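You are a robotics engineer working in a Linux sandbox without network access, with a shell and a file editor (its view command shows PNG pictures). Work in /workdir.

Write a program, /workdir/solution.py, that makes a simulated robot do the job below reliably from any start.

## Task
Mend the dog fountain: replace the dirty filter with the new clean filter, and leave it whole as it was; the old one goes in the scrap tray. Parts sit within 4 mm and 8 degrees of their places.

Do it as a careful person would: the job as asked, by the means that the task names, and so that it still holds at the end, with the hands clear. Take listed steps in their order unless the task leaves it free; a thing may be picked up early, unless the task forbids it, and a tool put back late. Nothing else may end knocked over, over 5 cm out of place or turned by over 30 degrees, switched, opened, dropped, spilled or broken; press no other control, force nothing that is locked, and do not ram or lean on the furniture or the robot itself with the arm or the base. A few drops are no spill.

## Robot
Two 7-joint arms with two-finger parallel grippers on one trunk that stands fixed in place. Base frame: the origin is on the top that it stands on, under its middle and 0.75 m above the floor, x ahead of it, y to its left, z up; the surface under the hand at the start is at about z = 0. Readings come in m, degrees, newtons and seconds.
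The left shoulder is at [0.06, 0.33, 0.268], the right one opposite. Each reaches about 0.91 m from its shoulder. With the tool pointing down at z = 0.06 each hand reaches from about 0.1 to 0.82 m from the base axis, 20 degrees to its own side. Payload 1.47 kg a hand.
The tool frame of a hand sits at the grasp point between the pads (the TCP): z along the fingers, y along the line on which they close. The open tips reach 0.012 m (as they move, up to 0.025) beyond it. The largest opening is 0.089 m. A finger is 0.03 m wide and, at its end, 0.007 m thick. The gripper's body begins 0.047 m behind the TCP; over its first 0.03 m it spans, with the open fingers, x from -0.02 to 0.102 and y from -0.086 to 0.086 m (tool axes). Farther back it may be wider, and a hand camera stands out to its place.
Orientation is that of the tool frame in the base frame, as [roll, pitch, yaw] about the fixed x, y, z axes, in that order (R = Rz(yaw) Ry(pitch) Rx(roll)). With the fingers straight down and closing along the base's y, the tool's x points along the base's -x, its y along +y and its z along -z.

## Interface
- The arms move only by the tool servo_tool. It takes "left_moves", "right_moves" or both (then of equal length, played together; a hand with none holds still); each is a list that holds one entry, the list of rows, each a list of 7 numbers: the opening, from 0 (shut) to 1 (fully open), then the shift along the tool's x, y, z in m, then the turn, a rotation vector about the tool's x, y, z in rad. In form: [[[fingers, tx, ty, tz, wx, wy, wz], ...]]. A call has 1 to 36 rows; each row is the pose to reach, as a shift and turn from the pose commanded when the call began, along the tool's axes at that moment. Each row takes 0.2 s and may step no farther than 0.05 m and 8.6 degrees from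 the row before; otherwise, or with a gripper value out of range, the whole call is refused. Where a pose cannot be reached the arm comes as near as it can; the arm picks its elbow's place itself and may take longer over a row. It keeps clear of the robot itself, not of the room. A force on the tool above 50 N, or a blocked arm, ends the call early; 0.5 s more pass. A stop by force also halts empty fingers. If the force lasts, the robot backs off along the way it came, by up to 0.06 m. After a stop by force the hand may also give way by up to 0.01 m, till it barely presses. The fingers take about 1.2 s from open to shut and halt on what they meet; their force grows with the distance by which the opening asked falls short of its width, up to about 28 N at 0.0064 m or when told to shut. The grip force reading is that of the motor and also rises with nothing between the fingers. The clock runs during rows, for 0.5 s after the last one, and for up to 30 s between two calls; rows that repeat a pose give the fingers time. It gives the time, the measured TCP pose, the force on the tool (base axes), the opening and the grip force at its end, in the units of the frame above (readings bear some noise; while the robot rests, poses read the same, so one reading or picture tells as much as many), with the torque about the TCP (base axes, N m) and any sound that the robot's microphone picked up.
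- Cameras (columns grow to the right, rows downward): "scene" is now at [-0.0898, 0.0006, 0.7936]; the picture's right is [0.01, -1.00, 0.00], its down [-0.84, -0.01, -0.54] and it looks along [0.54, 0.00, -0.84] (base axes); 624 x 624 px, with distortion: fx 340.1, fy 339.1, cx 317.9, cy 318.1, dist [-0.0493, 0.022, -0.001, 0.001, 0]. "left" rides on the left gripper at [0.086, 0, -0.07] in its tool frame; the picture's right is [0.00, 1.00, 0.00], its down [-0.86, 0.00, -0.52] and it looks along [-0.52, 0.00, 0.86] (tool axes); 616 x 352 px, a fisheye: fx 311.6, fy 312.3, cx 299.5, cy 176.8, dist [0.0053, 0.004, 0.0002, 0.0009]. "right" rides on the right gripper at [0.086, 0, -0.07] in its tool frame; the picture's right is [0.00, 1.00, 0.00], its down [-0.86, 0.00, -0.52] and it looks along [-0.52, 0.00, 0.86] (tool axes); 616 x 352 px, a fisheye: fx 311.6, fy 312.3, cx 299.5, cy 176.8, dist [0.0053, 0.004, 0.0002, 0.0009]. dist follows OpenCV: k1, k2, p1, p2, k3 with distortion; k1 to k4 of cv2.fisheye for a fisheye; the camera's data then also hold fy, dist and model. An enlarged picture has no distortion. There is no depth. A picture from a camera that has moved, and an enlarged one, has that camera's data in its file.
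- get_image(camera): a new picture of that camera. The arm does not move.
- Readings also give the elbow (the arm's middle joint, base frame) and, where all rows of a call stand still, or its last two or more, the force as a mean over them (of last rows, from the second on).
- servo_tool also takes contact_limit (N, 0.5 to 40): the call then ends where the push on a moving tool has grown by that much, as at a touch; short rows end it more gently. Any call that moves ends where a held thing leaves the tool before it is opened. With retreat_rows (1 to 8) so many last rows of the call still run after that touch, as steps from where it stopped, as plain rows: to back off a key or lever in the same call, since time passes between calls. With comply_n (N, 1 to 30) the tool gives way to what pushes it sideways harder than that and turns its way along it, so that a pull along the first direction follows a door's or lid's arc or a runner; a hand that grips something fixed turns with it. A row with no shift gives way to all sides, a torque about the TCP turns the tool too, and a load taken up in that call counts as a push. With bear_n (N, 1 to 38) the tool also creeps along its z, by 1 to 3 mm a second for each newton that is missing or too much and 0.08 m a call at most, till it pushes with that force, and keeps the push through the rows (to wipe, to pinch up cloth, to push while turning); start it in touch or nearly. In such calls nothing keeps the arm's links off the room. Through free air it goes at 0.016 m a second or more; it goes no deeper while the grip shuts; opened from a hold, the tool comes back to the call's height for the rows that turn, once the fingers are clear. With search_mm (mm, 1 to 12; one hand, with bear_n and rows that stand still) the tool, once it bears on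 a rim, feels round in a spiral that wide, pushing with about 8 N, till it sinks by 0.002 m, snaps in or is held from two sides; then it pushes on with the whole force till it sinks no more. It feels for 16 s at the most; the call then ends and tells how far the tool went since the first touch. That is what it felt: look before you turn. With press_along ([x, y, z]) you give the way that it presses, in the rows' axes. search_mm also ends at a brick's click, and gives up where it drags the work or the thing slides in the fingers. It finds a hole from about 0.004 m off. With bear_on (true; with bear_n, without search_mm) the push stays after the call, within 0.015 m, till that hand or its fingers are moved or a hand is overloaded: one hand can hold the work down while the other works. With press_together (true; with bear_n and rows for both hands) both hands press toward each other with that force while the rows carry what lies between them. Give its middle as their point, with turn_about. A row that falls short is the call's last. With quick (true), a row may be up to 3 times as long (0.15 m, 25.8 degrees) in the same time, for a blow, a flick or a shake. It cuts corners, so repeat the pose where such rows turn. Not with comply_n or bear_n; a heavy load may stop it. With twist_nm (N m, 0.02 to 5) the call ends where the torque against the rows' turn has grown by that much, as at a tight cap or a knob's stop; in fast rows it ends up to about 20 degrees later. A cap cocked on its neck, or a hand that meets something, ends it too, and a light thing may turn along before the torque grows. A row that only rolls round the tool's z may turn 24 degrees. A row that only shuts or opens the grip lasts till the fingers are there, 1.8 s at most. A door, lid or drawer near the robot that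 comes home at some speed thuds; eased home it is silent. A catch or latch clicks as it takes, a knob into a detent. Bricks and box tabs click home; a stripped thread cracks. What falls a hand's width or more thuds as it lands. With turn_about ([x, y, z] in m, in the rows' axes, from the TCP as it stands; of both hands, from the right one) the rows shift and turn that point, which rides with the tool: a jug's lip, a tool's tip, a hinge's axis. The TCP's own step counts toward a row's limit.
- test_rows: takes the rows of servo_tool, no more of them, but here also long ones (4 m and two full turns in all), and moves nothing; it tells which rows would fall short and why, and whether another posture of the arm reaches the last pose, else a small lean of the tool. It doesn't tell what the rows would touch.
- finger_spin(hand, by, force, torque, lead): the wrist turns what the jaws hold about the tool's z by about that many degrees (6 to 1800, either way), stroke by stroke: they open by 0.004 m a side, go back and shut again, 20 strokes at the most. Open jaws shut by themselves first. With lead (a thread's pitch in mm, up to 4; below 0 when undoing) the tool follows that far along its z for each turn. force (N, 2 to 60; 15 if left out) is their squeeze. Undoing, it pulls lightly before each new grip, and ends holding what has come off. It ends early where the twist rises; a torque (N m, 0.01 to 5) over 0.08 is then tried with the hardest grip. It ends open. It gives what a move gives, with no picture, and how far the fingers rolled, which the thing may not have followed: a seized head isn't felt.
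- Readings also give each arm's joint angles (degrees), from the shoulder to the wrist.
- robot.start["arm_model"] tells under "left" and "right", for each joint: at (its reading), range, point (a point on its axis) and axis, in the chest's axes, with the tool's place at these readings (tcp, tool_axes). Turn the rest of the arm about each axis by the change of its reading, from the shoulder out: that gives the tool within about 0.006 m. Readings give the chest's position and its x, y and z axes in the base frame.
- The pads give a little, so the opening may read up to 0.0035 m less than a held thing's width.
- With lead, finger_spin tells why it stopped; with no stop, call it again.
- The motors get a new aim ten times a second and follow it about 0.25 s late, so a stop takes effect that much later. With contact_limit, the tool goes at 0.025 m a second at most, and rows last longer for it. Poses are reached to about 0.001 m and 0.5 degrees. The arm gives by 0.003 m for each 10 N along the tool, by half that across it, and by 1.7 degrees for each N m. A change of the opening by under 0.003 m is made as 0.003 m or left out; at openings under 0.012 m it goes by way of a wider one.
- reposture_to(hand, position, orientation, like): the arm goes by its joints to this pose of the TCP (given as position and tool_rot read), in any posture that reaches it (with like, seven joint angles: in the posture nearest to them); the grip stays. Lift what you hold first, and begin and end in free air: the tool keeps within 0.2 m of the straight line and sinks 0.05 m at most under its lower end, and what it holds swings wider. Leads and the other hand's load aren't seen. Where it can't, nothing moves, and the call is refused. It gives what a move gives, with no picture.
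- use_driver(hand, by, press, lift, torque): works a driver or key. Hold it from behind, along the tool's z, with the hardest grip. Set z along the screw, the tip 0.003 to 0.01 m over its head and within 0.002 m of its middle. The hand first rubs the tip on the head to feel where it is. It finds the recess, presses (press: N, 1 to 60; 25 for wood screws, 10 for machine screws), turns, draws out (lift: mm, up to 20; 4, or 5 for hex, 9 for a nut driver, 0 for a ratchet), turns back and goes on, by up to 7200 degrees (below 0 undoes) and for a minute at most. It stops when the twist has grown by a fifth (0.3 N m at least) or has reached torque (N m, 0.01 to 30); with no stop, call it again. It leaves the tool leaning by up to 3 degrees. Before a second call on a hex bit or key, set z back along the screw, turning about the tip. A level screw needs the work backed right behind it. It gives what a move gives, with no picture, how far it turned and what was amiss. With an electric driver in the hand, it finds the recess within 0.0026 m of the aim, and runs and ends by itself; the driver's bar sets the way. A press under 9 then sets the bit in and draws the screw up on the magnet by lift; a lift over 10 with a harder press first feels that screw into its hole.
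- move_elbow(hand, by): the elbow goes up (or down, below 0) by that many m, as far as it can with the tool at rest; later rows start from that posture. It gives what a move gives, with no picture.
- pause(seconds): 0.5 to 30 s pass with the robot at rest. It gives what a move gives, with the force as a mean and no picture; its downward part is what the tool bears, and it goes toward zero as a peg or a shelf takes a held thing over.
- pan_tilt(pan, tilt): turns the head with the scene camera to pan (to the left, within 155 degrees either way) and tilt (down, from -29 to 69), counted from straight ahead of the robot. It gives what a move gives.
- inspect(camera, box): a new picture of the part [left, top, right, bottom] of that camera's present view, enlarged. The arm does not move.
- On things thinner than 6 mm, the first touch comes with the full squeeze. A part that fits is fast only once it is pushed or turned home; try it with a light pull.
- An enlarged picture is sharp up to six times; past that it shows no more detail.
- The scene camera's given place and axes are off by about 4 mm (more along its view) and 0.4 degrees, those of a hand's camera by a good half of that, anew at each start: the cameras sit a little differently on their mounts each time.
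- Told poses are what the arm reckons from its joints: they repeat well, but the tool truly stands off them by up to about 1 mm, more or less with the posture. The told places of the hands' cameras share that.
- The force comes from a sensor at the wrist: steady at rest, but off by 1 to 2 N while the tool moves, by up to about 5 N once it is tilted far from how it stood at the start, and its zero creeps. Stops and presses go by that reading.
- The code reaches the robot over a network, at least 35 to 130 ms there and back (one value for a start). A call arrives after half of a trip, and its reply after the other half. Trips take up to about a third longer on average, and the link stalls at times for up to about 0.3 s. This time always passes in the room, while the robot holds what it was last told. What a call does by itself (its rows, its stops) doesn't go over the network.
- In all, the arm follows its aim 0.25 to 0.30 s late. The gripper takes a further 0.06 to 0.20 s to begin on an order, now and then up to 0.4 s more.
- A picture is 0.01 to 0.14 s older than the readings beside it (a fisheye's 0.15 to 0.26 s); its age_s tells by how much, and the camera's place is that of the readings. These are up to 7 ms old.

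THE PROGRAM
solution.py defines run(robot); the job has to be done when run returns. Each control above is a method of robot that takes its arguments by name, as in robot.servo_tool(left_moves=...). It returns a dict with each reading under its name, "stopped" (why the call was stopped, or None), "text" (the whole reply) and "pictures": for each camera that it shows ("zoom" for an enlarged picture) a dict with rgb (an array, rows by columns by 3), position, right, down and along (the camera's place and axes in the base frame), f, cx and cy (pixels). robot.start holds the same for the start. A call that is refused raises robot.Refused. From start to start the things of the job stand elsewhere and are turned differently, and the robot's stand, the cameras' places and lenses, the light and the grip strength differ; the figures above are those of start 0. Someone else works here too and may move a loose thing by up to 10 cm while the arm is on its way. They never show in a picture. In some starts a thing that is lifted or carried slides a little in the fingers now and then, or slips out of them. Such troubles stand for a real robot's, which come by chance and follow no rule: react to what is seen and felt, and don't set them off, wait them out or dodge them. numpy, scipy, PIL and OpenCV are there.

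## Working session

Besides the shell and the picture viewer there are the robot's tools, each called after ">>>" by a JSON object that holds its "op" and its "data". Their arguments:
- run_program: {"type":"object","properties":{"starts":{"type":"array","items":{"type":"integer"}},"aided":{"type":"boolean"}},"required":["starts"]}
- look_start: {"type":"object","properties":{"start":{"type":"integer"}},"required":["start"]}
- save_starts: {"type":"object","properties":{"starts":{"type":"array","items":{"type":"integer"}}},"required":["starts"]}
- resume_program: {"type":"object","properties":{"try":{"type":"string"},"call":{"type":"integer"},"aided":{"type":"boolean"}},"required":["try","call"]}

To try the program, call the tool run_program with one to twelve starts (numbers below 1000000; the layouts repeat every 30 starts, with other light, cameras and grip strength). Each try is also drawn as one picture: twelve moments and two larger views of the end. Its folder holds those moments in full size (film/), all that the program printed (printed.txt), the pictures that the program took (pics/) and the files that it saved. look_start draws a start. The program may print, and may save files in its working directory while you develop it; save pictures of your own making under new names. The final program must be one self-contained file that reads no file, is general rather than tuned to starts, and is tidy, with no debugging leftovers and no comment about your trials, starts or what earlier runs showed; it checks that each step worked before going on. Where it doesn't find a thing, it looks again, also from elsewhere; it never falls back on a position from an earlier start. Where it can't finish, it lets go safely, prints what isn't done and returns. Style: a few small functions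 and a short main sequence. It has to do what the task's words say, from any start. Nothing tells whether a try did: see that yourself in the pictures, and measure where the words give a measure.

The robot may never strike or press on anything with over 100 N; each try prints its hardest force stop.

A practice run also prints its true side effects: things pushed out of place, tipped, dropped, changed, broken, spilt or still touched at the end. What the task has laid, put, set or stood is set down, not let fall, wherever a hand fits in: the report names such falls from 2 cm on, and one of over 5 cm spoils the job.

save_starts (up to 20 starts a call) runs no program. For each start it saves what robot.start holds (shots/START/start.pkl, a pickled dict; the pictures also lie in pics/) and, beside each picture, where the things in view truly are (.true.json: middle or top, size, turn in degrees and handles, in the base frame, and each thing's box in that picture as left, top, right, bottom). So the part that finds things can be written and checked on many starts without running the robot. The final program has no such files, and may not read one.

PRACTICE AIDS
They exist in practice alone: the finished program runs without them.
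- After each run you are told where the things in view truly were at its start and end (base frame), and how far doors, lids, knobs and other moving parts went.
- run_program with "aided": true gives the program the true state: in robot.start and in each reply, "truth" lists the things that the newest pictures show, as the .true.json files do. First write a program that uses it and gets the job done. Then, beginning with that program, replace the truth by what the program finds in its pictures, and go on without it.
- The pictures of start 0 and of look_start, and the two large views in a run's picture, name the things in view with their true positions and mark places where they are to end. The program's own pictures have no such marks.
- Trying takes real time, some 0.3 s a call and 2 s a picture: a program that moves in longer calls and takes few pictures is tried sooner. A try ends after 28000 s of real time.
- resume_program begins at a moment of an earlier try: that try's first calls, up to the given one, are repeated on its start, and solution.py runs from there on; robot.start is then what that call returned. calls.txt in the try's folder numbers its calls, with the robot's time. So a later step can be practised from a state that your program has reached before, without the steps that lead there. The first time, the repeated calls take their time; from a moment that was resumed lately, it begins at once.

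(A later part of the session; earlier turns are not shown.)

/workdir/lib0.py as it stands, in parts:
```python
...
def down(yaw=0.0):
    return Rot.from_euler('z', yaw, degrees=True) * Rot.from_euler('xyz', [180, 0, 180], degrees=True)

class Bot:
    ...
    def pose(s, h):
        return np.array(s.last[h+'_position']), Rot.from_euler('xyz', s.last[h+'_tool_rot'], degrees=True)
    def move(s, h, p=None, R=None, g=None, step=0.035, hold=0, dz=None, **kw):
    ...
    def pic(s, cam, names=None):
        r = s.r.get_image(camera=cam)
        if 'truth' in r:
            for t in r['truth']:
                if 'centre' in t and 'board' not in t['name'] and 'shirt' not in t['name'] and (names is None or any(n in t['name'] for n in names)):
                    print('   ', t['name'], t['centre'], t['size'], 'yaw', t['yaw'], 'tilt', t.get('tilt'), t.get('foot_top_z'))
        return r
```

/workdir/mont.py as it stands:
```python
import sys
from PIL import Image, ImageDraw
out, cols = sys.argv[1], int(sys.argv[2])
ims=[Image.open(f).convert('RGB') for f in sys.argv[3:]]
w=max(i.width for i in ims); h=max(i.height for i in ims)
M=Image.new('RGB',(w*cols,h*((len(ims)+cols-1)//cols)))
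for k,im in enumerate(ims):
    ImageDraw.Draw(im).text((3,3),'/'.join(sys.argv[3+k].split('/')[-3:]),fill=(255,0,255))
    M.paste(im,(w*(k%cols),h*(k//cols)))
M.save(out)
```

```bash
cd /workdir; for i in 0 1 2 3 4 5; do echo == $i; python3 - <<EOF
import re
out=[]
for l in open('runs/006_start$i/printed.txt').read().split('\n')[3:]:
    m=re.match(r'[\d.]+ r \[(.*?)\].* F \[(.*?)\]',l)
    if m:
        out.append('%.1f:%.0f%s'%(float(m[1].split(',')[2])*1000,float(m[2].split(',')[2]),'*'+re.search(r'heard: (\w+)',l)[1] if 'heard' in l else ''))
    elif l.strip() and len(out)<20: out.append('\n'+l.strip()+'\n')
print(' '.join(out).replace('\n \n','\n'))
EOF
done
```

```text
== 0
183.4:0 183.4:-2 183.4:-6 183.4:-8 186.2:0*pop 187.4:-1 
spout tube [0.336, 0.0, 0.148] [0.024, 0.024, 0.04] yaw -90.0 tilt 0 [0.128, 0.169]
spout head [0.335, 0.0, 0.17] [0.05, 0.05, 0.023] yaw -90.0 tilt 0 [0.159, 0.182]
dog fountain [0.336, 0.0, 0.077] [0.184, 0.184, 0.142] yaw -90.0 tilt 0 [0.006, 0.148]
 187.5:-0 186.7:-0 186.7:-0 185.8:-0 184.6:0 184.5:2 184.5:4 184.5:6 184.4:8 184.4:9 184.4:10 184.3:13 184.2:14 183.2:15*snap 183.2:18 183.2:20 183.2:22 183.2:23 183.2:26 183.2:26 183.2:28 183.1:30 182.3:31 182.3:-2 182.3:-0 212.5:-0
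== 1
183.2:0 183.2:-2 183.2:-6 185.3:0*pop 188.9:-0 
spout tube [0.335, 0.0, 0.15] [0.024, 0.024, 0.04] yaw -90.0 tilt 1 [0.13, 0.17]
spout head [0.335, 0.0, 0.172] [0.05, 0.05, 0.023] yaw -90.0 tilt 0 [0.16, 0.183]
dog fountain [0.336, 0.0, 0.077] [0.184, 0.184, 0.142] yaw -90.0 tilt 0 [0.006, 0.148]
 187.9:-0 186.6:-0 186.6:-0 185.8:-0 184.5:0 184.4:3 184.4:4 184.3:7 184.3:9 184.2:11 184.2:13 184.1:14 184.0:16 182.8:17*snap 182.8:19 182.8:21 182.8:23 182.8:25 182.8:26 182.7:28 182.7:30 182.4:31 182.3:31 182.4:-2 183.3:0 213.3:0
== 2
183.0:0 183.0:-2 183.0:-6 183.1:-8 190.5:0*pop 189.5:-0 
spout tube [0.336, 0.05, 0.151] [0.024, 0.024, 0.04] yaw -90.0 tilt 1 [0.131, 0.171]
spout head [0.336, 0.05, 0.172] [0.05, 0.05, 0.023] yaw -90.0 tilt 0 [0.161, 0.184]
dog fountain [0.336, 0.05, 0.077] [0.184, 0.184, 0.142] yaw -90.0 tilt 0 [0.006, 0.148]
 187.4:-0 186.4:-0 185.0:-0 185.1:-0 184.5:0 184.4:2 184.3:4 184.2:6 184.2:8 184.1:9 184.1:12 184.0:12 182.8:14*snap 182.8:16 182.8:18 182.8:20 182.8:21 182.8:23 182.8:25 182.8:27 182.8:28 182.7:30 182.3:30 182.3:-0 183.1:-0 212.5:-0
== 3
183.4:1 183.4:0 183.4:-3 183.4:-6 183.4:-9 188.5:-2*pop 190.7:-3 
spout tube [0.336, 0.001, 0.152] [0.024, 0.024, 0.04] yaw -90.0 tilt 1 [0.132, 0.172]
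spout head [0.336, 0.001, 0.174] [0.05, 0.05, 0.023] yaw -90.0 tilt 0 [0.162, 0.185]
dog fountain [0.336, 0.0, 0.077] [0.184, 0.184, 0.142] yaw -90.0 tilt 0 [0.006, 0.148]
 190.6:2 190.5:4 190.0:5 189.4:5 188.5:5 188.1:6 187.0:6 185.7:6 184.8:6 184.7:7 184.6:10 184.5:10 184.4:11 184.4:13 184.1:15 183.3:16*snap 183.3:18 183.3:20 183.3:22 183.2:24 183.1:26 183.1:27 183.1:29 183.1:-3 183.1:-0 213.1:-1
== 4
182.8:0 182.8:-3 182.8:-6 182.9:-9 182.9:-11 183.1:-12 183.4:-14 184.7:-16 185.6:-16 191.5:2*pop 195.7:0 
spout tube [0.336, 0.1, 0.144] [0.024, 0.024, 0.04] yaw -90.0 tilt 0 [0.124, 0.164]
spout head [0.336, 0.1, 0.179] [0.05, 0.05, 0.023] yaw -90.0 tilt 0 [0.167, 0.19]
dog fountain [0.336, 0.1, 0.077] [0.184, 0.184, 0.142] yaw -90.0 tilt 0 [0.006, 0.148]
 190.9:5 190.4:7 190.4:7 190.0:9 188.3:9 188.3:10 188.3:11 187.9:12 187.7:14 187.7:15 187.4:16 187.0:17 186.9:19 186.5:20 186.5:21 182.8:17*snap 182.8:18 182.8:19 182.8:21 182.8:23 182.7:24 182.7:25 182.7:27 182.7:0 183.2:0 212.5:-0
== 5
183.0:0 183.0:-3 183.0:-6 183.0:-8 187.0:0*pop 190.2:-0 
spout tube [0.336, 0.0, 0.151] [0.024, 0.024, 0.04] yaw -90.0 tilt 0 [0.131, 0.171]
spout head [0.336, 0.0, 0.173] [0.05, 0.05, 0.023] yaw -90.0 tilt 0 [0.161, 0.185]
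dog fountain [0.336, 0.0, 0.077] [0.184, 0.184, 0.142] yaw -90.0 tilt 0 [0.006, 0.148]
 188.0:-0 186.8:-0 185.6:-0 185.6:-0 184.6:-0 184.1:2 184.3:4 184.3:6 184.3:8 184.2:10 184.2:11 184.1:13 184.1:15 184.0:17 182.8:18*snap 182.8:20 182.8:22 182.8:23 182.8:25 182.7:27 182.7:29 182.5:30 181.9:31 181.9:-3 181.9:0 212.6:-0
```

```bash
cd /workdir; cat lib0.py > solution.py; cat >> solution.py <<'EOF'

def resync(b,h):
    b.move(h, hold=1); b.cmd[h]=b.pose(h)

def park(b, h, xy, z, top, g):
    b.move(h, [*xy, top]); b.move(h, [*xy, z+0.012])
    b.move(h, [*xy, z-0.02], step=0.002, contact_limit=3)
    b.move(h, g=g); b.move(h, dz=0.07, hold=1); b.cmd[h]=b.pose(h); b.pic(h); b.move(h, [*xy, top], down())

def run(robot):
    b = Bot(robot)
    T = {t['name']: t for t in robot.start['truth']}
    c = np.array(T['drinking dish']['centre']); c[2]=0
    b.move('left', c+[-0.03, 0.40, 0.35], down())
    h='right'
    b.move(h, c+[0, 0.0, 0.25], down(), g=0.8)
    b.move(h, c+[0, 0.0, 0.183], down(), step=0.02, hold=2)
    b.move(h, g=0)
    b.move(h, dz=0.05, step=0.002, comply_n=2)
    park(b, h, c[:2]+[-0.11, 0.17], 0.065, 0.24, 0.8)
    b.move(h, c+[0, 0.0, 0.22], down(), g=0.55)
    b.move(h, c+[0, 0.0, 0.136], down(), step=0.02, hold=2)
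    b.pic(h)
    b.move(h, g=0)
    b.pic(h)
    for k in range(4): b.move(h, dz=0.001)
    b.move(h, dz=0.055, step=0.005)
    b.pic(h)
    park(b, h, c[:2]+[-0.07, -0.22], 0.038, 0.2, 0.55)
    b.pic('scene'); robot.inspect(camera='scene', box=[268, 270, 372, 375])
    b.move(h, c+[0, 0.0, 0.20], down(), g=0.55)
    b.pic(h)
    b.move(h, c+[0, 0.0, 0.14], down(), step=0.02, hold=2)
    b.pic(h)
    b.move(h, c+[0, 0.0, 0.09], down(), step=0.002, contact_limit=2)
    b.move(h, dz=0.003, hold=1)
    b.pic(h)
    b.move(h, g=0)
    b.pic(h)
    for k in range(4): b.move(h, dz=0.001)
    b.move(h, dz=0.075, step=0.005)
    b.pic(h)
    park(b, h, c[:2]+[0.145, -0.19], 0.038, 0.2, 0.55)
    b.pic('scene'); robot.inspect(camera='scene', box=[268, 270, 372, 375])
    b.move(h, c+[0, 0.0, 0.20], down(), g=0.55)
    b.pic(h)
    b.move(h, c+[0, 0.0, 0.13], down(), step=0.02, hold=2)
    b.pic(h)
    b.move(h, c+[0, 0.0, 0.07], down(), step=0.002, contact_limit=2)
    b.move(h, dz=0.003, hold=1)
    b.pic(h)
    b.move(h, g=0)
    b.pic(h)
    for k in range(4): b.move(h, dz=0.001)
    b.move(h, c+[0,0,0.2], step=0.005)
    b.pic(h)
    park(b, h, T['fountain scrap']['top'][:2], 0.05, 0.2, 0.55)
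    b.pic('scene'); robot.inspect(camera='scene', box=[268, 270, 372, 375])
    b.move(h, c+[0, 0.0, 0.20], down(), g=0.55)
    b.pic(h)
EOF
```

```text
(no output)
```

>>> {"op": "run_program", "data": {"starts": [0], "aided": true}}

```text
start 0: the program crashed; ended at 95 s after 74 calls; force stops 1, the hardest at 53 N; side effects: fountain bowl was pushed out of place; fountain bowl is still touched; fountain old is still touched; picture: runs/007_start0/film.png
truly, at the start (base frame, m): clean filter middle [0.47, 0.377, 0.019], turned 171.0 degrees; drinking dish middle [0.336, 0.0, 0.114], turned -90.0 degrees; spout tube middle [0.336, 0.0, 0.144], turned -90.0 degrees; spout head middle [0.336, 0.0, 0.166], turned -90.0 degrees; fountain scrap top [0.436, -0.36, 0.01], turned -90.0 degrees; dog fountain middle [0.336, 0.0, 0.077], turned -90.0 degrees; grey work board middle [0.366, 0.0, 0.003], turned -90.0 degrees; scrap tray middle [0.436, -0.36, 0.019], turned -90.0 degrees
truly, at the end (base frame, m): clean filter middle [0.47, 0.377, 0.019], turned 171.0 degrees; hair strainer middle [0.481, -0.19, 0.016], turned -96.0 degrees; drinking dish middle [0.266, -0.22, 0.016], turned -90.0 degrees; spout head middle [0.224, 0.168, 0.048], turned -90.0 degrees; dirty filter middle [0.435, -0.358, 0.094], turned -91.0 degrees; fountain scrap top [0.436, -0.36, 0.01], turned -90.0 degrees; dog fountain middle [0.435, -0.359, 0.102], turned -91.0 degrees; scrap tray middle [0.436, -0.36, 0.019], turned -90.0 degrees; dog fountain leaflet middle [0.725, -0.354, 0.133], turned -101.0 degrees; grey work board middle [0.366, 0.0, 0.003], turned -90.0 degrees; yellow t-shirt middle [0.692, -0.009, 0.032], its own corners (two of the hem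, then the upper outer ends) [[0.771, -0.005, 0.001], [0.699, -0.013, 0.001], [0.643, 0.089, 0.001], [0.747, -0.086, 0.001]], the middle of its top edge [0.608, 0.013, 0.005], 21% lying open
0.03] w 0.0119 gf 28.1  
84.2 r [0.3373, 0.0003, 0.1098] [-179.9, 0.1, 179.9] F [0.4, -1.7, 5.5] T [-0.08, 0.03, -0.02] w 0.0119 gf 27.6  
85.0 r [0.3373, 0.0003, 0.1098] [-179.9, 0.1, 179.9] F [0.8, -0.7, 3.3] T [-0.08, -0.03, 0.0] w 0.0119 gf 28.4  
90.2 r [0.3358, 0.0007, 0.2004] [-179.8, -0.1, 180.0] F [0.1, 0.0, -17.0] T [0.04, -0.02, 0.0] w 0.0119 gf 28.3  
    clean filter [0.47, 0.377, 0.019] [0.11, 0.11, 0.026] yaw 171.0 tilt 0 [0.006, 0.032]
    hair strainer [0.481, -0.19, 0.016] [0.119, 0.119, 0.02] yaw -96.0 tilt 0 [0.006, 0.026]
    drinking dish [0.266, -0.22, 0.016] [0.194, 0.194, 0.02] yaw -90.0 tilt 0 [0.006, 0.026]
    spout tube [0.224, 0.168, 0.026] [0.024, 0.024, 0.04] yaw -90.0 tilt 0 [0.006, 0.046]
    spout head [0.224, 0.168, 0.048] [0.05, 0.05, 0.023] yaw -90.0 tilt 0 [0.036, 0.059]
    dirty filter [0.334, 0.001, 0.159] [0.11, 0.11, 0.026] yaw -90.0 tilt 0 [0.146, 0.172]
    dog fountain [0.334, 0.001, 0.167] [0.184, 0.184, 0.142] yaw -90.0 tilt 0 [0.096, 0.239]
    scrap tray [0.436, -0.36, 0.019] [0.15, 0.15, 0.025] yaw -90.0 tilt 0 [0.006, 0.031]
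93.9 r [0.4359, -0.3585, 0.2005] [180.0, -0.2, -179.9] F [-0.1, 0.2, -17.4] T [-0.02, -0.03, 0.01] w 0.0119 gf 27.9  
95.3 r [0.4379, -0.3587, 0.1322] [179.9, -0.5, 180.0] F [-2.1, -1.0, -13.6] T [0.04, -0.07, -0.01] w 0.0119 gf 27.6 stopped in row 4 (right hand): the force on the tool passed its limit at 53 N (the reading ['stops so far: 1, the hardest at 53 N']
Traceback (most recent call last):
  File "solution.py", line 100, in run
    park(b, h, T['fountain scrap']['top'][:2], 0.05, 0.2, 0.55)
    ~~~~^^^^^^^^^^^^^^^^^^^^^^^^^^^^^^^^^^^^^^^^^^^^^^^^^^^^^^^
  File "solution.py", line 50, in park
    b.move(h, [*xy, z-0.02], step=0.002, contact_limit=3)
    ~~~~~~^^^^^^^^^^^^^^^^^^^^^^^^^^^^^^^^^^^^^^^^^^^^^^^
  File "solution.py", line 24, in move
    s.last = s.r.servo_tool(**{h+'_moves': [[[float(x) for x in r] for r in rows]]}, **kw)
             ~~~~~~~~~~~~~~^^^^^^^^^^^^^^^^^^^^^^^^^^^^^^^^^^^^^^^^^^^^^^^^^^^^^^^^^^^^^^^
Refused: the rows must be a list of 1 to 36 entries
```

```bash
cd /workdir; grep -v 'clean filter\|scrap tray\|spout\|dog fount' runs/007_start0/printed.txt | cut -c1-150 | sed -n '5,200p' | awk '/^ /{if(seen[$0]++)next}1' | head -75; P=runs/007_start0/pics; ls $P/*.png | xargs -n1 basename | tr '\n' ' '; python3 mont.py pics/a.png 3 $(ls $P/*right.png | sed -n '3,20p')
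```

```text
13.0 r [0.3379, 0.0023, 0.2328] [-178.8, -1.2, 180.0] F [0.0, -0.3, -0.2] T [0.05, 0.01, 0.0] w 0.0495 gf 27.4  ['heard: pop']
14.8 r [0.228, 0.1729, 0.2388] [-178.8, -1.2, 180.0] F [0.0, -0.2, -0.1] T [0.03, 0.01, -0.01] w 0.0495 gf 26.3  
16.4 r [0.2257, 0.1688, 0.0752] [-178.9, -1.1, 180.0] F [0.1, 0.2, -0.5] T [-0.02, 0.01, 0.01] w 0.0495 gf 27.0  
18.4 r [0.2254, 0.169, 0.0656] [-178.8, -1.2, 180.0] F [0.0, 0.1, 0.3] T [0.0, 0.0, 0.0] w 0.0502 gf 26.9 stopped in row 7 (right hand): the force on 
19.6 r [0.2254, 0.169, 0.0655] [-178.8, -1.2, 180.0] F [0.1, -0.2, -0.3] T [0.02, 0.02, 0.0] w 0.0713 gf 0.1  
20.8 r [0.2257, 0.1698, 0.1356] [-178.9, -1.1, 180.0] F [0.0, 0.0, 0.0] T [0.0, 0.01, 0.0] w 0.0713 gf 0.0  
    drinking dish [0.336, 0.0, 0.114] [0.194, 0.194, 0.02] yaw -90.0 tilt 0 [0.104, 0.124]
22.1 r [0.2268, 0.1702, 0.2396] [-180.0, 0.0, 180.0] F [0.3, -0.1, 0.3] T [0.03, 0.04, 0.0] w 0.0713 gf 0.0  
23.9 r [0.3367, 0.0002, 0.2206] [179.9, 0.0, 180.0] F [-0.2, -0.1, -0.1] T [0.02, -0.03, 0.0] w 0.0492 gf 0.2  
25.9 r [0.3364, 0.0008, 0.1367] [-180.0, 0.0, 180.0] F [0.0, 0.0, -0.2] T [0.01, 0.01, 0.0] w 0.0492 gf 0.0  
27.4 r [0.3364, 0.0007, 0.1368] [-179.9, 0.0, 180.0] F [0.1, -0.2, -0.3] T [-0.01, 0.01, -0.03] w 0.032 gf 27.8  
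    drinking dish [0.336, 0.001, 0.114] [0.194, 0.194, 0.02] yaw -90.0 tilt 0 [0.104, 0.124]
28.4 r [0.3362, 0.0006, 0.137] [-179.9, 0.0, 180.0] F [-0.1, -0.1, -0.4] T [0.02, -0.01, 0.0] w 0.032 gf 27.4  
29.2 r [0.3363, 0.0007, 0.1374] [-180.0, 0.0, 180.0] F [-0.1, -0.4, -0.4] T [0.07, -0.01, 0.0] w 0.032 gf 27.8  
30.1 r [0.336, 0.0006, 0.1387] [-180.0, 0.0, 180.0] F [0.1, -0.3, -1.8] T [0.05, 0.01, 0.0] w 0.032 gf 28.2  
30.9 r [0.3361, 0.0004, 0.1407] [-180.0, 0.0, 180.0] F [-0.2, -0.1, -1.8] T [0.02, -0.03, 0.0] w 0.032 gf 28.2  
33.7 r [0.3361, 0.0005, 0.1952] [-180.0, 0.0, 180.0] F [-0.1, -0.1, -1.8] T [0.02, -0.01, 0.0] w 0.032 gf 27.4  
    drinking dish [0.336, 0.0, 0.173] [0.194, 0.194, 0.02] yaw -90.0 tilt 0 [0.163, 0.183]
35.8 r [0.2661, -0.2195, 0.201] [-180.0, 0.0, 180.0] F [0.3, -0.2, -1.5] T [0.03, 0.03, 0.01] w 0.032 gf 27.7  
37.4 r [0.2663, -0.2198, 0.0511] [-180.0, 0.0, 180.0] F [-0.3, -0.1, -1.6] T [0.02, -0.04, 0.01] w 0.032 gf 28.3  
39.6 r [0.2663, -0.2202, 0.0385] [-179.9, 0.0, 180.0] F [0.6, 0.2, -0.6] T [-0.05, 0.04, 0.03] w 0.032 gf 27.9 stopped in row 8 (right hand): the forc
40.8 r [0.2663, -0.2203, 0.0384] [-179.9, 0.0, 180.0] F [0.1, 0.0, -0.1] T [0.0, 0.02, 0.01] w 0.0485 gf 0.1  
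42.0 r [0.2663, -0.2197, 0.1085] [-179.9, 0.1, 180.0] F [-0.1, 0.0, 0.0] T [-0.01, -0.01, 0.0] w 0.0485 gf 0.1  
    hair strainer [0.336, 0.0, 0.092] [0.119, 0.119, 0.02] yaw -90.0 tilt 0 [0.082, 0.102]
    drinking dish [0.266, -0.22, 0.016] [0.194, 0.194, 0.02] yaw -90.0 tilt 0 [0.006, 0.026]
    dirty filter [0.336, 0.0, 0.069] [0.11, 0.11, 0.026] yaw -90.0 tilt 0 [0.056, 0.082]
43.3 r [0.2664, -0.22, 0.2002] [-179.9, 0.1, -179.9] F [0.0, -0.1, 0.2] T [0.02, -0.01, 0.01] w 0.0485 gf 0.2  
45.6 r [0.3363, 0.001, 0.1994] [-179.8, 0.0, -179.9] F [-0.2, -0.4, 0.0] T [0.05, -0.03, 0.0] w 0.0485 gf 0.0  
47.3 r [0.3362, -0.0001, 0.1396] [-179.9, 0.0, 180.0] F [0.0, 0.0, 0.2] T [0.0, 0.0, 0.01] w 0.0485 gf 0.0  
51.6 r [0.3362, 0.0008, 0.1082] [-179.9, 0.0, -179.9] F [-0.2, -0.5, 1.0] T [0.05, 0.01, 0.01] w 0.0485 gf 0.0 stopped in row 18 (right hand): the for
52.6 r [0.3362, -0.0004, 0.111] [-179.9, 0.0, 180.0] F [-0.2, -0.3, -0.2] T [0.04, -0.02, 0.01] w 0.0485 gf 0.1  
54.1 r [0.3362, -0.0004, 0.111] [-179.9, 0.0, 180.0] F [0.0, -0.4, 0.0] T [0.05, -0.01, 0.01] w 0.032 gf 27.6  
55.0 r [0.336, -0.0002, 0.1118] [-179.9, 0.0, -179.9] F [-0.1, -0.2, -0.2] T [0.03, -0.01, 0.0] w 0.032 gf 27.8  
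55.8 r [0.3362, -0.0002, 0.1128] [-179.9, 0.0, -179.9] F [-0.1, -0.1, -0.2] T [0.02, -0.01, 0.01] w 0.032 gf 27.8  
56.6 r [0.3363, -0.0003, 0.114] [-179.9, 0.0, -179.9] F [-0.1, -0.2, -0.2] T [0.04, -0.01, 0.0] w 0.032 gf 28.0  
57.5 r [0.3362, -0.0003, 0.1148] [-179.9, 0.0, -179.9] F [0.0, -0.2, -0.3] T [0.03, 0.0, 0.0] w 0.032 gf 27.7  
61.1 r [0.3364, -0.0003, 0.1903] [-179.9, 0.0, 180.0] F [-0.3, -0.1, -0.4] T [0.02, -0.04, 0.0] w 0.032 gf 27.6  
    hair strainer [0.336, 0.0, 0.171] [0.119, 0.119, 0.02] yaw -90.0 tilt 0 [0.161, 0.181]
63.1 r [0.4819, -0.1901, 0.2004] [-179.9, 0.0, -179.9] F [0.1, -0.5, -0.2] T [0.07, 0.01, 0.0] w 0.0317 gf 27.5  
64.8 r [0.4815, -0.1909, 0.0498] [-179.9, 0.0, 180.0] F [0.0, -0.2, -0.4] T [0.02, -0.01, 0.0] w 0.0317 gf 27.5  
67.3 r [0.4814, -0.1902, 0.0343] [180.0, 0.0, 180.0] F [-0.1, -0.6, 0.5] T [0.1, -0.02, 0.0] w 0.0317 gf 27.9 stopped in row 10 (right hand): the forc
68.8 r [0.4814, -0.1902, 0.0343] [180.0, 0.0, 180.0] F [0.1, -0.4, 0.3] T [0.06, 0.02, 0.0] w 0.0488 gf 0.0  
70.0 r [0.4815, -0.1904, 0.1051] [180.0, 0.0, 180.0] F [0.1, -0.4, -0.3] T [0.07, 0.02, 0.01] w 0.0488 gf 0.0  
    hair strainer [0.481, -0.19, 0.016] [0.119, 0.119, 0.02] yaw -96.0 tilt 0 [0.006, 0.026]
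71.3 r [0.4809, -0.1893, 0.1987] [180.0, 0.0, 180.0] F [-0.1, -0.4, -0.2] T [0.05, -0.01, -0.01] w 0.0488 gf 0.1  
73.4 r [0.3355, 0.0007, 0.1989] [-179.8, 0.0, -180.0] F [0.1, -0.2, 0.0] T [0.04, 0.02, 0.01] w 0.0488 gf 0.0  
75.3 r [0.3352, 0.0003, 0.1289] [-179.9, 0.0, -180.0] F [0.1, -0.4, -0.2] T [0.07, 0.02, 0.01] w 0.0488 gf 0.1  
79.2 r [0.3363, 0.0007, 0.1012] [-180.0, 0.0, -180.0] F [0.0, 0.1, 0.3] T [0.0, 0.0, 0.01] w 0.0488 gf 0.0 stopped in row 16 (right hand): the force o
80.2 r [0.3359, 0.0007, 0.1044] [-180.0, 0.0, -180.0] F [0.1, -0.1, 0.0] T [0.01, 0.02, 0.0] w 0.0488 gf 0.1  
81.7 r [0.336, 0.0008, 0.1045] [-179.9, 0.0, -180.0] F [0.2, -0.2, 0.5] T [0.02, 0.03, 0.01] w 0.032 gf 28.1  
    dirty filter [0.336, 0.001, 0.069] [0.11, 0.11, 0.026] yaw -90.0 tilt 0 [0.056, 0.082]
82.5 r [0.3373, 0.0003, 0.1098] [-179.9, 0.2, 179.9] F [-0.7, -3.4, 8.1] T [-0.1, -0.01, -0.02] w 0.0119 gf 27.7  
83.4 r [0.3373, 0.0003, 0.1098] [-179.9, 0.1, 179.9] F [0.2, -1.6, 5.3] T [-0.07, -0.04, -0.03] w 0.0119 gf 28.1  
84.2 r [0.3373, 0.0003, 0.1098] [-179.9, 0.1, 179.9] F [0.4, -1.7, 5.5] T [-0.08, 0.03, -0.02] w 0.0119 gf 27.6  
85.0 r [0.3373, 0.0003, 0.1098] [-179.9, 0.1, 179.9] F [0.8, -0.7, 3.3] T [-0.08, -0.03, 0.0] w 0.0119 gf 28.4  
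90.2 r [0.3358, 0.0007, 0.2004] [-179.8, -0.1, 180.0] F [0.1, 0.0, -17.0] T [0.04, -0.02, 0.0] w 0.0119 gf 28.3  
    dirty filter [0.334, 0.001, 0.159] [0.11, 0.11, 0.026] yaw -90.0 tilt 0 [0.146, 0.172]
93.9 r [0.4359, -0.3585, 0.2005] [180.0, -0.2, -179.9] F [-0.1, 0.2, -17.4] T [-0.02, -0.03, 0.01] w 0.0119 gf 27.9  
95.3 r [0.4379, -0.3587, 0.1322] [179.9, -0.5, 180.0] F [-2.1, -1.0, -13.6] T [0.04, -0.07, -0.01] w 0.0119 gf 27.6 stopped in row 4 (right hand): the
Traceback (most recent call last):
  File "solution.py", line 100, in run
    park(b, h, T['fountain scrap']['top'][:2], 0.05, 0.2, 0.55)
    ~~~~^^^^^^^^^^^^^^^^^^^^^^^^^^^^^^^^^^^^^^^^^^^^^^^^^^^^^^^
  File "solution.py", line 50, in park
    b.move(h, [*xy, z-0.02], step=0.002, contact_limit=3)
    ~~~~~~^^^^^^^^^^^^^^^^^^^^^^^^^^^^^^^^^^^^^^^^^^^^^^^
  File "solution.py", line 24, in move
    s.last = s.r.servo_tool(**{h+'_moves': [[[float(x) for x in r] for r in rows]]}, **kw)
             ~~~~~~~~~~~~~~^^^^^^^^^^^^^^^^^^^^^^^^^^^^^^^^^^^^^^^^^^^^^^^^^^^^^^^^^^^^^^^
000_left.png 000_right.png 000_scene.png 014_right.png 019_right.png 021_right.png 028_right.png 036_right.png 038_scene.png 039_zoom.png 041_right.png 043_right.png 047_right.png 049_right.png 056_right.png 064_right.png 066_scene.png 067_zoom.png 069_right.png 071_right.png 075_right.png 077_right.png 085_right.png 
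```

View /workdir/pics/a.png

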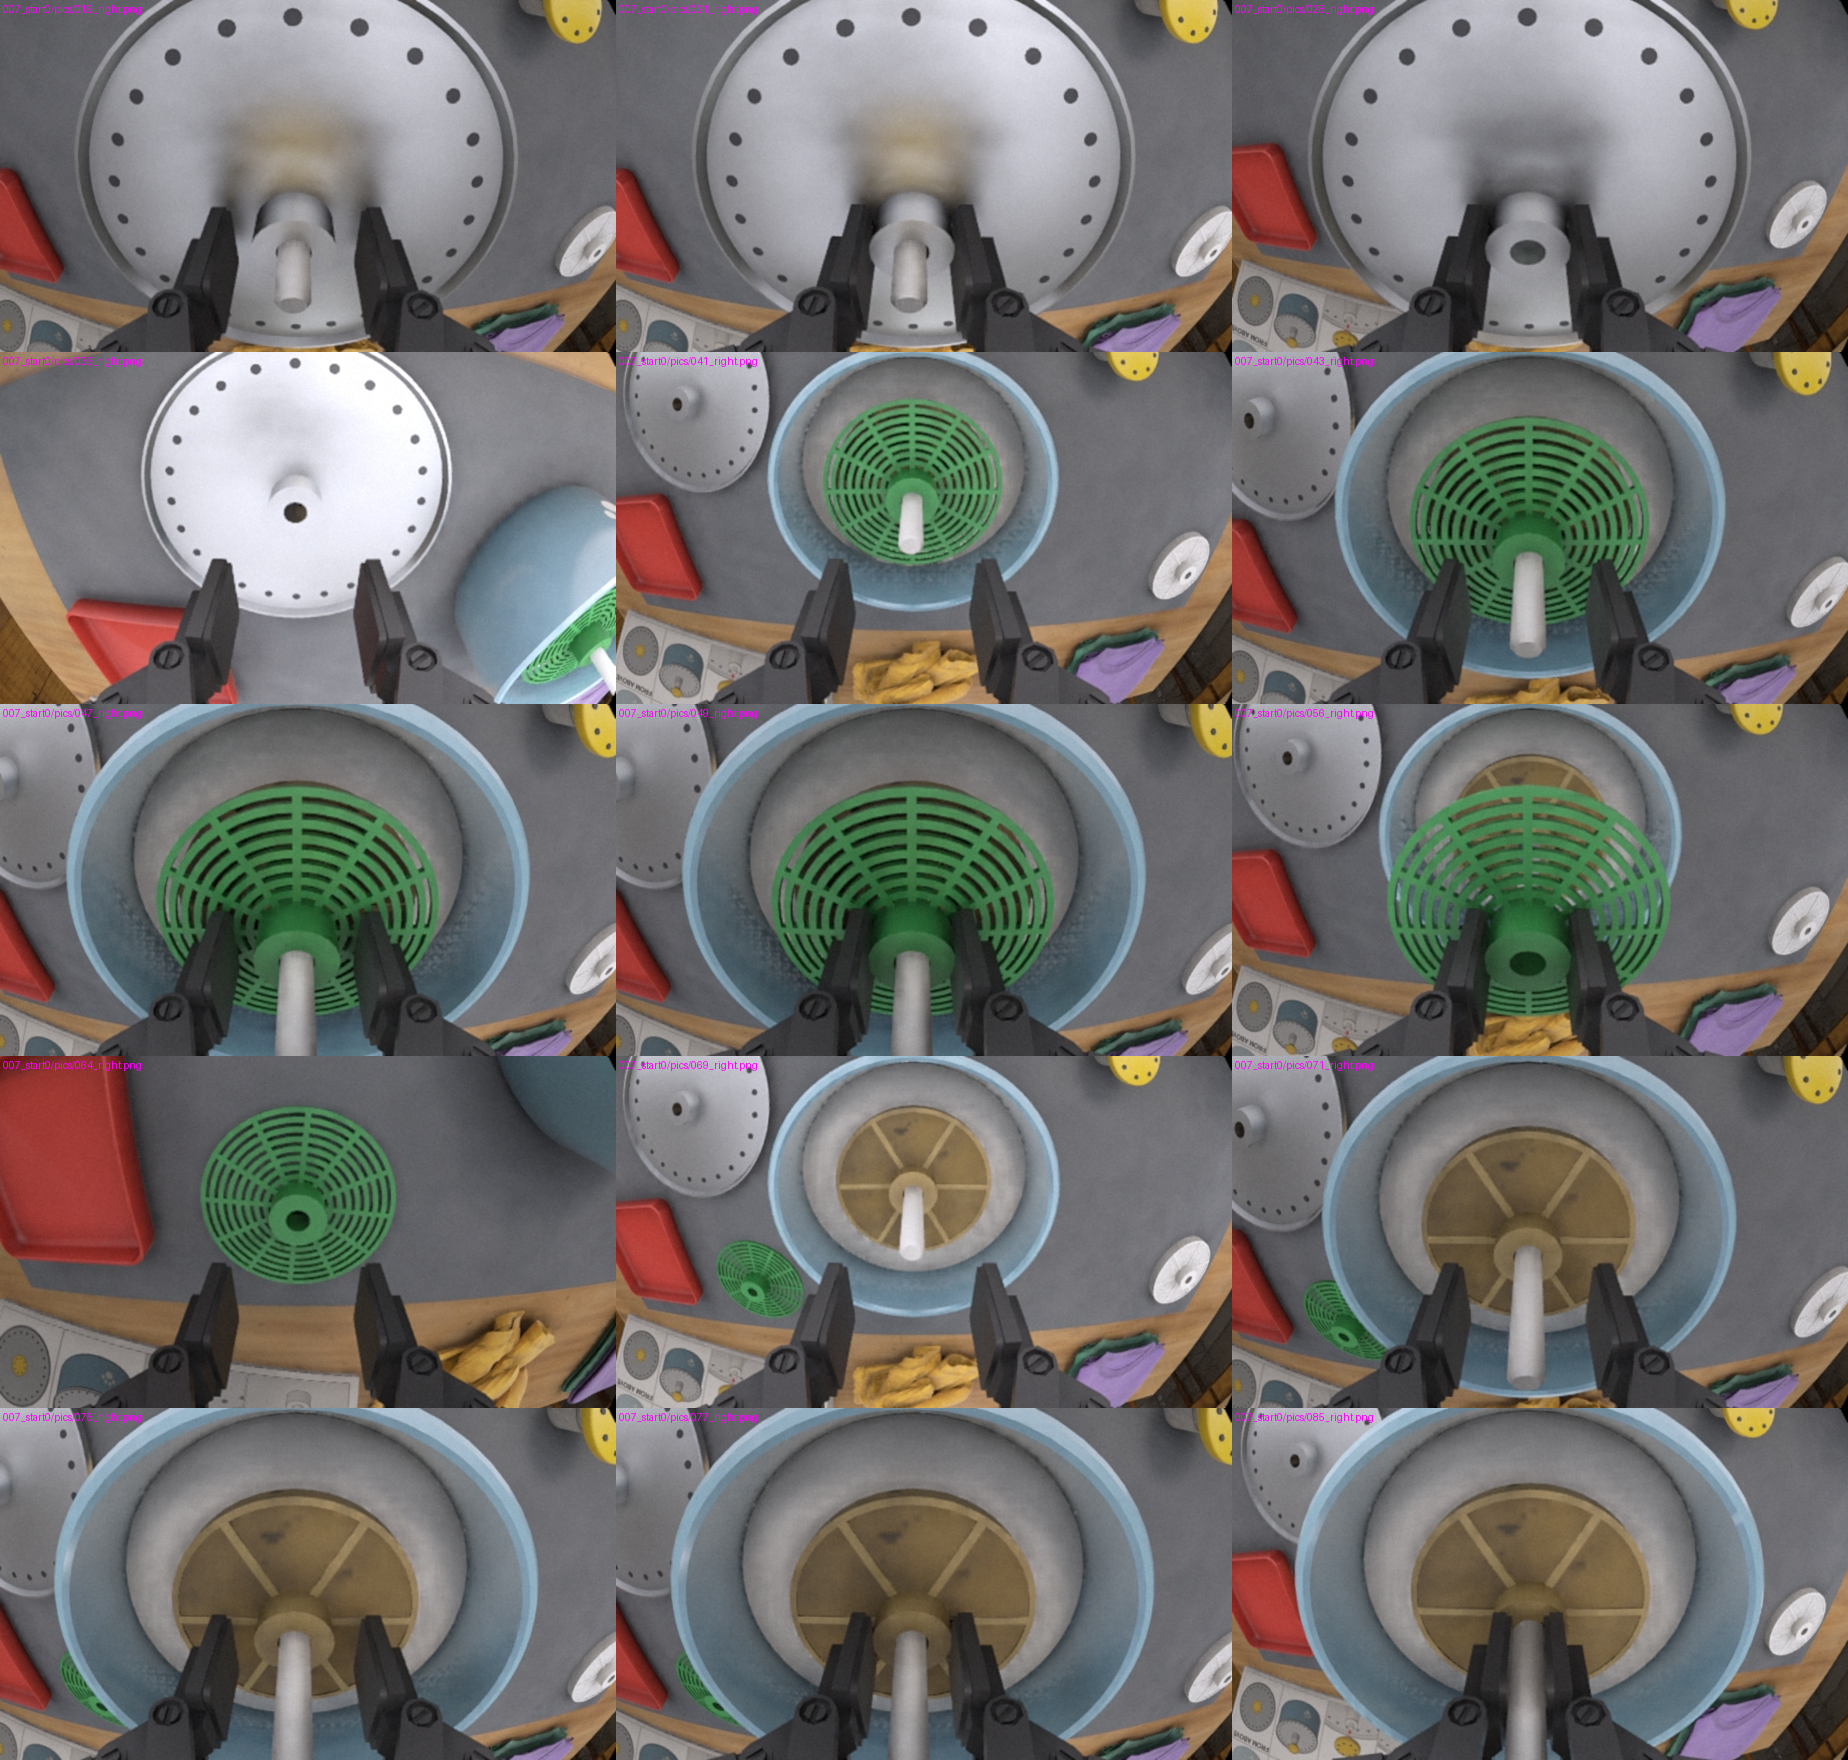

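```bash
cd /workdir; grep -n ' 7[35]\.' runs/007_start0/calls.txt; cat lib0.py > solution.py; cat >> solution.py <<'EOF'

def tilt(a): return down()*Rot.from_euler('y', a, degrees=True)

def run(robot):
    b = Bot(robot)
    c = np.array([0.336,0,0]); h='right'
    for ang, off in ((0,0),(20,0.0),(25,0.004),(30,0.007)):
        R = tilt(ang)
        z = R.apply([0,0,1]); x = R.apply([1,0,0])
        tcp = lambda zz: c + [0,0,zz] - z*0.0253 + x*off
        print('tilt', ang, z)
        b.move(h, tcp(0.17), R, g=0.55)
        b.move(h, tcp(0.125), R, hold=1)
        b.move(h, tcp(0.062), R, step=0.002, contact_limit=2)
        print('   pad point z', (b.pose(h)[0] + z*0.0253 - x*off)[2])
        b.move(h, dz=0.001 if ang==0 else 0.002, hold=1)
        b.pic(h, ['dirty'])
        b.move(h, g=0)
        b.move(h, dz=0.02, step=0.003)
        b.pic(h, ['dirty','fountain'])
        b.move(h, dz=-0.019, step=0.003)
        b.move(h, g=0.55)
        b.move(h, dz=0.06, hold=1); b.cmd[h]=b.pose(h)
EOF
```

```text
57:57 73.4 s servo_tool
58:58 73.5 s get_image
59:59 75.3 s servo_tool
60:60 75.4 s get_image
```

>>> {"op": "resume_program", "data": {"try": "runs/007_start0", "call": 58, "aided": true}}

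```text
start 0: the program ran to its end; ended at 144 s after 44 calls; force stops 0; side effects: none; picture: runs/008_start0/film.png
truly, at the start (base frame, m): clean filter middle [0.47, 0.377, 0.019], turned 171.0 degrees; drinking dish middle [0.336, 0.0, 0.114], turned -90.0 degrees; spout tube middle [0.336, 0.0, 0.144], turned -90.0 degrees; spout head middle [0.336, 0.0, 0.166], turned -90.0 degrees; fountain scrap top [0.436, -0.36, 0.01], turned -90.0 degrees; dog fountain middle [0.336, 0.0, 0.077], turned -90.0 degrees; grey work board middle [0.366, 0.0, 0.003], turned -90.0 degrees; scrap tray middle [0.436, -0.36, 0.019], turned -90.0 degrees
truly, at the end (base frame, m): clean filter middle [0.47, 0.377, 0.019], turned 171.0 degrees; hair strainer middle [0.481, -0.19, 0.016], turned -96.0 degrees; drinking dish middle [0.266, -0.22, 0.016], turned -90.0 degrees; spout tube middle [0.224, 0.168, 0.026], turned -90.0 degrees; spout head middle [0.224, 0.168, 0.048], turned -90.0 degrees; dirty filter middle [0.335, 0.0, 0.069], turned -90.0 degrees; fountain scrap top [0.436, -0.36, 0.01], turned -90.0 degrees; dog fountain middle [0.336, 0.0, 0.077], turned -90.0 degrees; grey work board middle [0.366, 0.0, 0.003], turned -90.0 degrees; yellow t-shirt middle [0.692, -0.009, 0.032], its own corners (two of the hem, then the upper outer ends) [[0.771, -0.005, 0.001], [0.699, -0.013, 0.001], [0.643, 0.089, 0.001], [0.747, -0.086, 0.001]], the middle of its top edge [0.608, 0.013, 0.005], 21% lying open; scrap tray middle [0.436, -0.36, 0.019], turned -90.0 degrees
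ch as was asked; the 
   pad point z 0.07057993994100997
118.3 r [0.3429, 0.0004, 0.0975] [-180.0, -24.8, 179.8] F [0.8, 0.3, -0.2] T [-0.05, 0.12, 0.02] w 0.0492 gf 0.0  
    dirty filter [0.336, 0.0, 0.069] [0.11, 0.11, 0.026] yaw -90.0 tilt 0 [0.056, 0.082]
119.8 r [0.3428, 0.0003, 0.0973] [-180.0, -24.8, 179.8] F [0.9, 0.3, -0.3] T [-0.02, 0.1, 0.02] w 0.032 gf 27.8  
121.8 r [0.3428, 0.0004, 0.1175] [-180.0, -24.8, 179.8] F [1.2, 0.3, -0.8] T [-0.05, 0.15, 0.02] w 0.032 gf 27.9  
    dirty filter [0.335, 0.001, 0.089] [0.11, 0.11, 0.026] yaw -90.0 tilt 0 [0.076, 0.102]
    dog fountain [0.336, 0.0, 0.077] [0.184, 0.184, 0.142] yaw -90.0 tilt 0 [0.006, 0.148]
123.9 r [0.3428, 0.0006, 0.098] [-180.0, -24.8, 179.8] F [1.0, 0.1, -0.8] T [-0.04, 0.09, 0.03] w 0.032 gf 28.1  
125.1 r [0.3428, 0.0006, 0.098] [-180.0, -24.8, 179.8] F [0.8, 0.1, -0.1] T [-0.02, 0.1, 0.02] w 0.0492 gf 0.1  
126.3 r [0.3419, 0.0005, 0.1582] [-180.0, -24.8, 179.8] F [1.0, 0.1, -0.3] T [-0.02, 0.14, 0.01] w 0.0492 gf 0.1  
tilt 30 [-5.00000000e-01  1.67289864e-16 -8.66025404e-01]
127.4 r [0.3431, 0.0005, 0.1956] [180.0, -30.2, -179.7] F [1.2, 0.4, -0.3] T [-0.08, 0.17, 0.04] w 0.0492 gf 0.1  
128.6 r [0.3431, -0.0001, 0.1504] [180.0, -30.3, -179.7] F [1.0, 0.4, -0.2] T [-0.06, 0.14, 0.03] w 0.0492 gf 0.1  
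135.2 r [0.3434, 0.0004, 0.0953] [180.0, -30.2, -179.7] F [1.0, 0.1, 0.4] T [-0.05, 0.17, 0.03] w 0.0492 gf 0.0 stopped in row 30 (right hand): the force on the tool changed by as much as was asked; the 
   pad point z 0.0698895572842537
136.2 r [0.3432, 0.0003, 0.0974] [180.0, -30.2, -179.7] F [1.2, 0.4, -0.3] T [-0.06, 0.17, 0.03] w 0.0492 gf 0.1  
    dirty filter [0.336, 0.001, 0.069] [0.11, 0.11, 0.026] yaw -90.0 tilt 0 [0.056, 0.082]
137.7 r [0.3432, 0.0002, 0.0974] [179.9, -30.2, -179.7] F [1.2, 0.2, -0.3] T [-0.01, 0.15, 0.02] w 0.032 gf 27.7  
139.7 r [0.3428, -0.0, 0.1175] [180.0, -30.2, -179.7] F [1.3, 0.1, -0.8] T [-0.02, 0.16, 0.0] w 0.032 gf 27.7  
    dirty filter [0.335, 0.0, 0.089] [0.11, 0.11, 0.026] yaw -90.0 tilt 0 [0.076, 0.102]
    dog fountain [0.336, 0.0, 0.077] [0.184, 0.184, 0.142] yaw -90.0 tilt 0 [0.006, 0.148]
141.8 r [0.3429, 0.0001, 0.0979] [-180.0, -30.3, -179.7] F [1.3, 0.3, -0.8] T [-0.07, 0.16, 0.03] w 0.032 gf 28.0  
143.0 r [0.3429, 0.0001, 0.0979] [-180.0, -30.2, -179.7] F [1.3, 0.0, -0.1] T [-0.02, 0.16, 0.0] w 0.0492 gf 0.0  
144.2 r [0.343, 0.0004, 0.1582] [-180.0, -30.2, -179.7] F [1.0, 0.4, -0.5] T [-0.08, 0.16, 0.03] w 0.0492 gf 0.1
```

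```bash
cd /workdir; cut -c1-130 runs/008_start0/printed.txt | head -34; P=runs/008_start0/pics; python3 mont.py pics/a.png 2 $(ls $P/*right.png | tail -8)
```

```text
tilt 0 [ 1.49975978e-32  1.22464680e-16 -1.00000000e+00]
74.3 r [0.3357, -0.0003, 0.195] [-179.9, 0.0, -180.0] F [0.1, -0.1, 0.1] T [0.02, 0.02, 0.0] w 0.0488 gf 0.1  
75.6 r [0.336, -0.0003, 0.1501] [-179.9, 0.0, -180.0] F [0.3, -0.2, 0.2] T [0.03, 0.04, 0.01] w 0.0488 gf 0.0  
81.5 r [0.3362, -0.0002, 0.1015] [-180.0, 0.0, -180.0] F [0.2, -0.2, -0.2] T [0.03, 0.03, 0.0] w 0.0488 gf 0.0 stopped in row 27 (
   pad point z 0.0762
82.6 r [0.3362, 0.0001, 0.1025] [-180.0, 0.0, -180.0] F [-0.1, 0.1, -0.1] T [0.0, 0.0, 0.01] w 0.0488 gf 0.2  
    dirty filter [0.336, 0.0, 0.069] [0.11, 0.11, 0.026] yaw -90.0 tilt 0 [0.056, 0.082]
84.0 r [0.3363, 0.0001, 0.1025] [-180.0, 0.0, -180.0] F [0.1, 0.0, -0.2] T [0.06, 0.0, 0.0] w 0.032 gf 27.6  
86.1 r [0.3358, 0.0001, 0.1231] [-180.0, 0.0, -180.0] F [0.0, -0.3, -0.7] T [0.05, 0.0, 0.0] w 0.032 gf 27.9  
    dirty filter [0.335, 0.0, 0.09] [0.11, 0.11, 0.026] yaw -90.0 tilt 0 [0.077, 0.103]
    dog fountain [0.336, 0.0, 0.077] [0.184, 0.184, 0.142] yaw -90.0 tilt 0 [0.006, 0.148]
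88.2 r [0.336, 0.0002, 0.1036] [-180.0, 0.0, -180.0] F [-0.2, -0.3, -0.5] T [0.04, -0.02, 0.01] w 0.032 gf 28.1  
89.8 r [0.3361, 0.0004, 0.1034] [-180.0, 0.0, -180.0] F [-0.1, 0.0, 0.0] T [0.01, -0.01, 0.01] w 0.0488 gf 0.1  
91.0 r [0.3357, -0.0, 0.1638] [-180.0, 0.0, -179.9] F [-0.1, -0.1, -0.3] T [0.02, -0.02, 0.01] w 0.0488 gf 0.1  
tilt 20 [-3.42020143e-01  1.56964543e-16 -9.39692621e-01]
92.3 r [0.3451, 0.0002, 0.1942] [179.7, -19.9, 180.0] F [0.8, -0.1, -0.1] T [0.0, 0.12, 0.0] w 0.0488 gf 0.0  
93.5 r [0.3453, -0.0001, 0.1483] [179.7, -19.9, 180.0] F [0.7, -0.1, -0.2] T [0.0, 0.1, 0.01] w 0.0488 gf 0.2  
99.8 r [0.3451, 0.0001, 0.0967] [179.7, -19.9, 180.0] F [0.6, -0.4, 0.4] T [0.01, 0.12, 0.01] w 0.0488 gf 0.0 stopped in row 29 (r
   pad point z 0.07292577669411651
100.8 r [0.3451, 0.0005, 0.0985] [179.7, -19.9, 180.0] F [0.7, 0.2, 0.0] T [-0.03, 0.08, 0.01] w 0.0488 gf 0.0  
    dirty filter [0.336, 0.0, 0.069] [0.11, 0.11, 0.026] yaw -90.0 tilt 0 [0.056, 0.082]
102.3 r [0.3451, 0.0005, 0.0985] [179.7, -20.0, -180.0] F [0.9, 0.4, 0.0] T [-0.03, 0.09, 0.03] w 0.032 gf 27.4  
104.3 r [0.3453, 0.0001, 0.1186] [179.7, -19.9, 180.0] F [0.8, 0.1, -0.8] T [-0.01, 0.1, 0.01] w 0.032 gf 28.3  
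    dirty filter [0.336, 0.0, 0.089] [0.11, 0.11, 0.026] yaw -90.0 tilt 0 [0.076, 0.102]
    dog fountain [0.336, 0.0, 0.077] [0.184, 0.184, 0.142] yaw -90.0 tilt 0 [0.006, 0.148]
106.4 r [0.3452, 0.0, 0.0997] [179.7, -20.0, 180.0] F [1.0, 0.0, -0.8] T [-0.01, 0.13, 0.01] w 0.032 gf 27.9  
107.6 r [0.3452, 0.0, 0.0996] [179.7, -20.0, 180.0] F [1.0, -0.1, -0.1] T [0.01, 0.14, 0.0] w 0.0488 gf 0.1  
108.8 r [0.3458, -0.0007, 0.1599] [180.0, -20.1, 179.9] F [1.1, 0.0, -0.3] T [0.0, 0.16, 0.0] w 0.0492 gf 0.1  
tilt 25 [-4.22618262e-01  1.62746503e-16 -9.06307787e-01]
109.7 r [0.3421, 0.0004, 0.1944] [-179.9, -24.6, 179.8] F [0.6, 0.0, -0.6] T [-0.01, 0.1, 0.0] w 0.0488 gf 0.1  
110.9 r [0.3426, 0.0003, 0.1497] [-180.0, -24.8, 179.8] F [0.9, 0.1, -0.2] T [-0.02, 0.13, 0.02] w 0.0488 gf 0.1  
117.3 r [0.343, 0.0004, 0.0952] [-180.0, -24.8, 179.8] F [0.7, -0.4, 0.8] T [0.01, 0.13, 0.01] w 0.0488 gf 0.0 stopped in row 29 (
   pad point z 0.07057993994100997
118.3 r [0.3429, 0.0004, 0.0975] [-180.0, -24.8, 179.8] F [0.8, 0.3, -0.2] T [-0.05, 0.12, 0.02] w 0.0492 gf 0.0  
```

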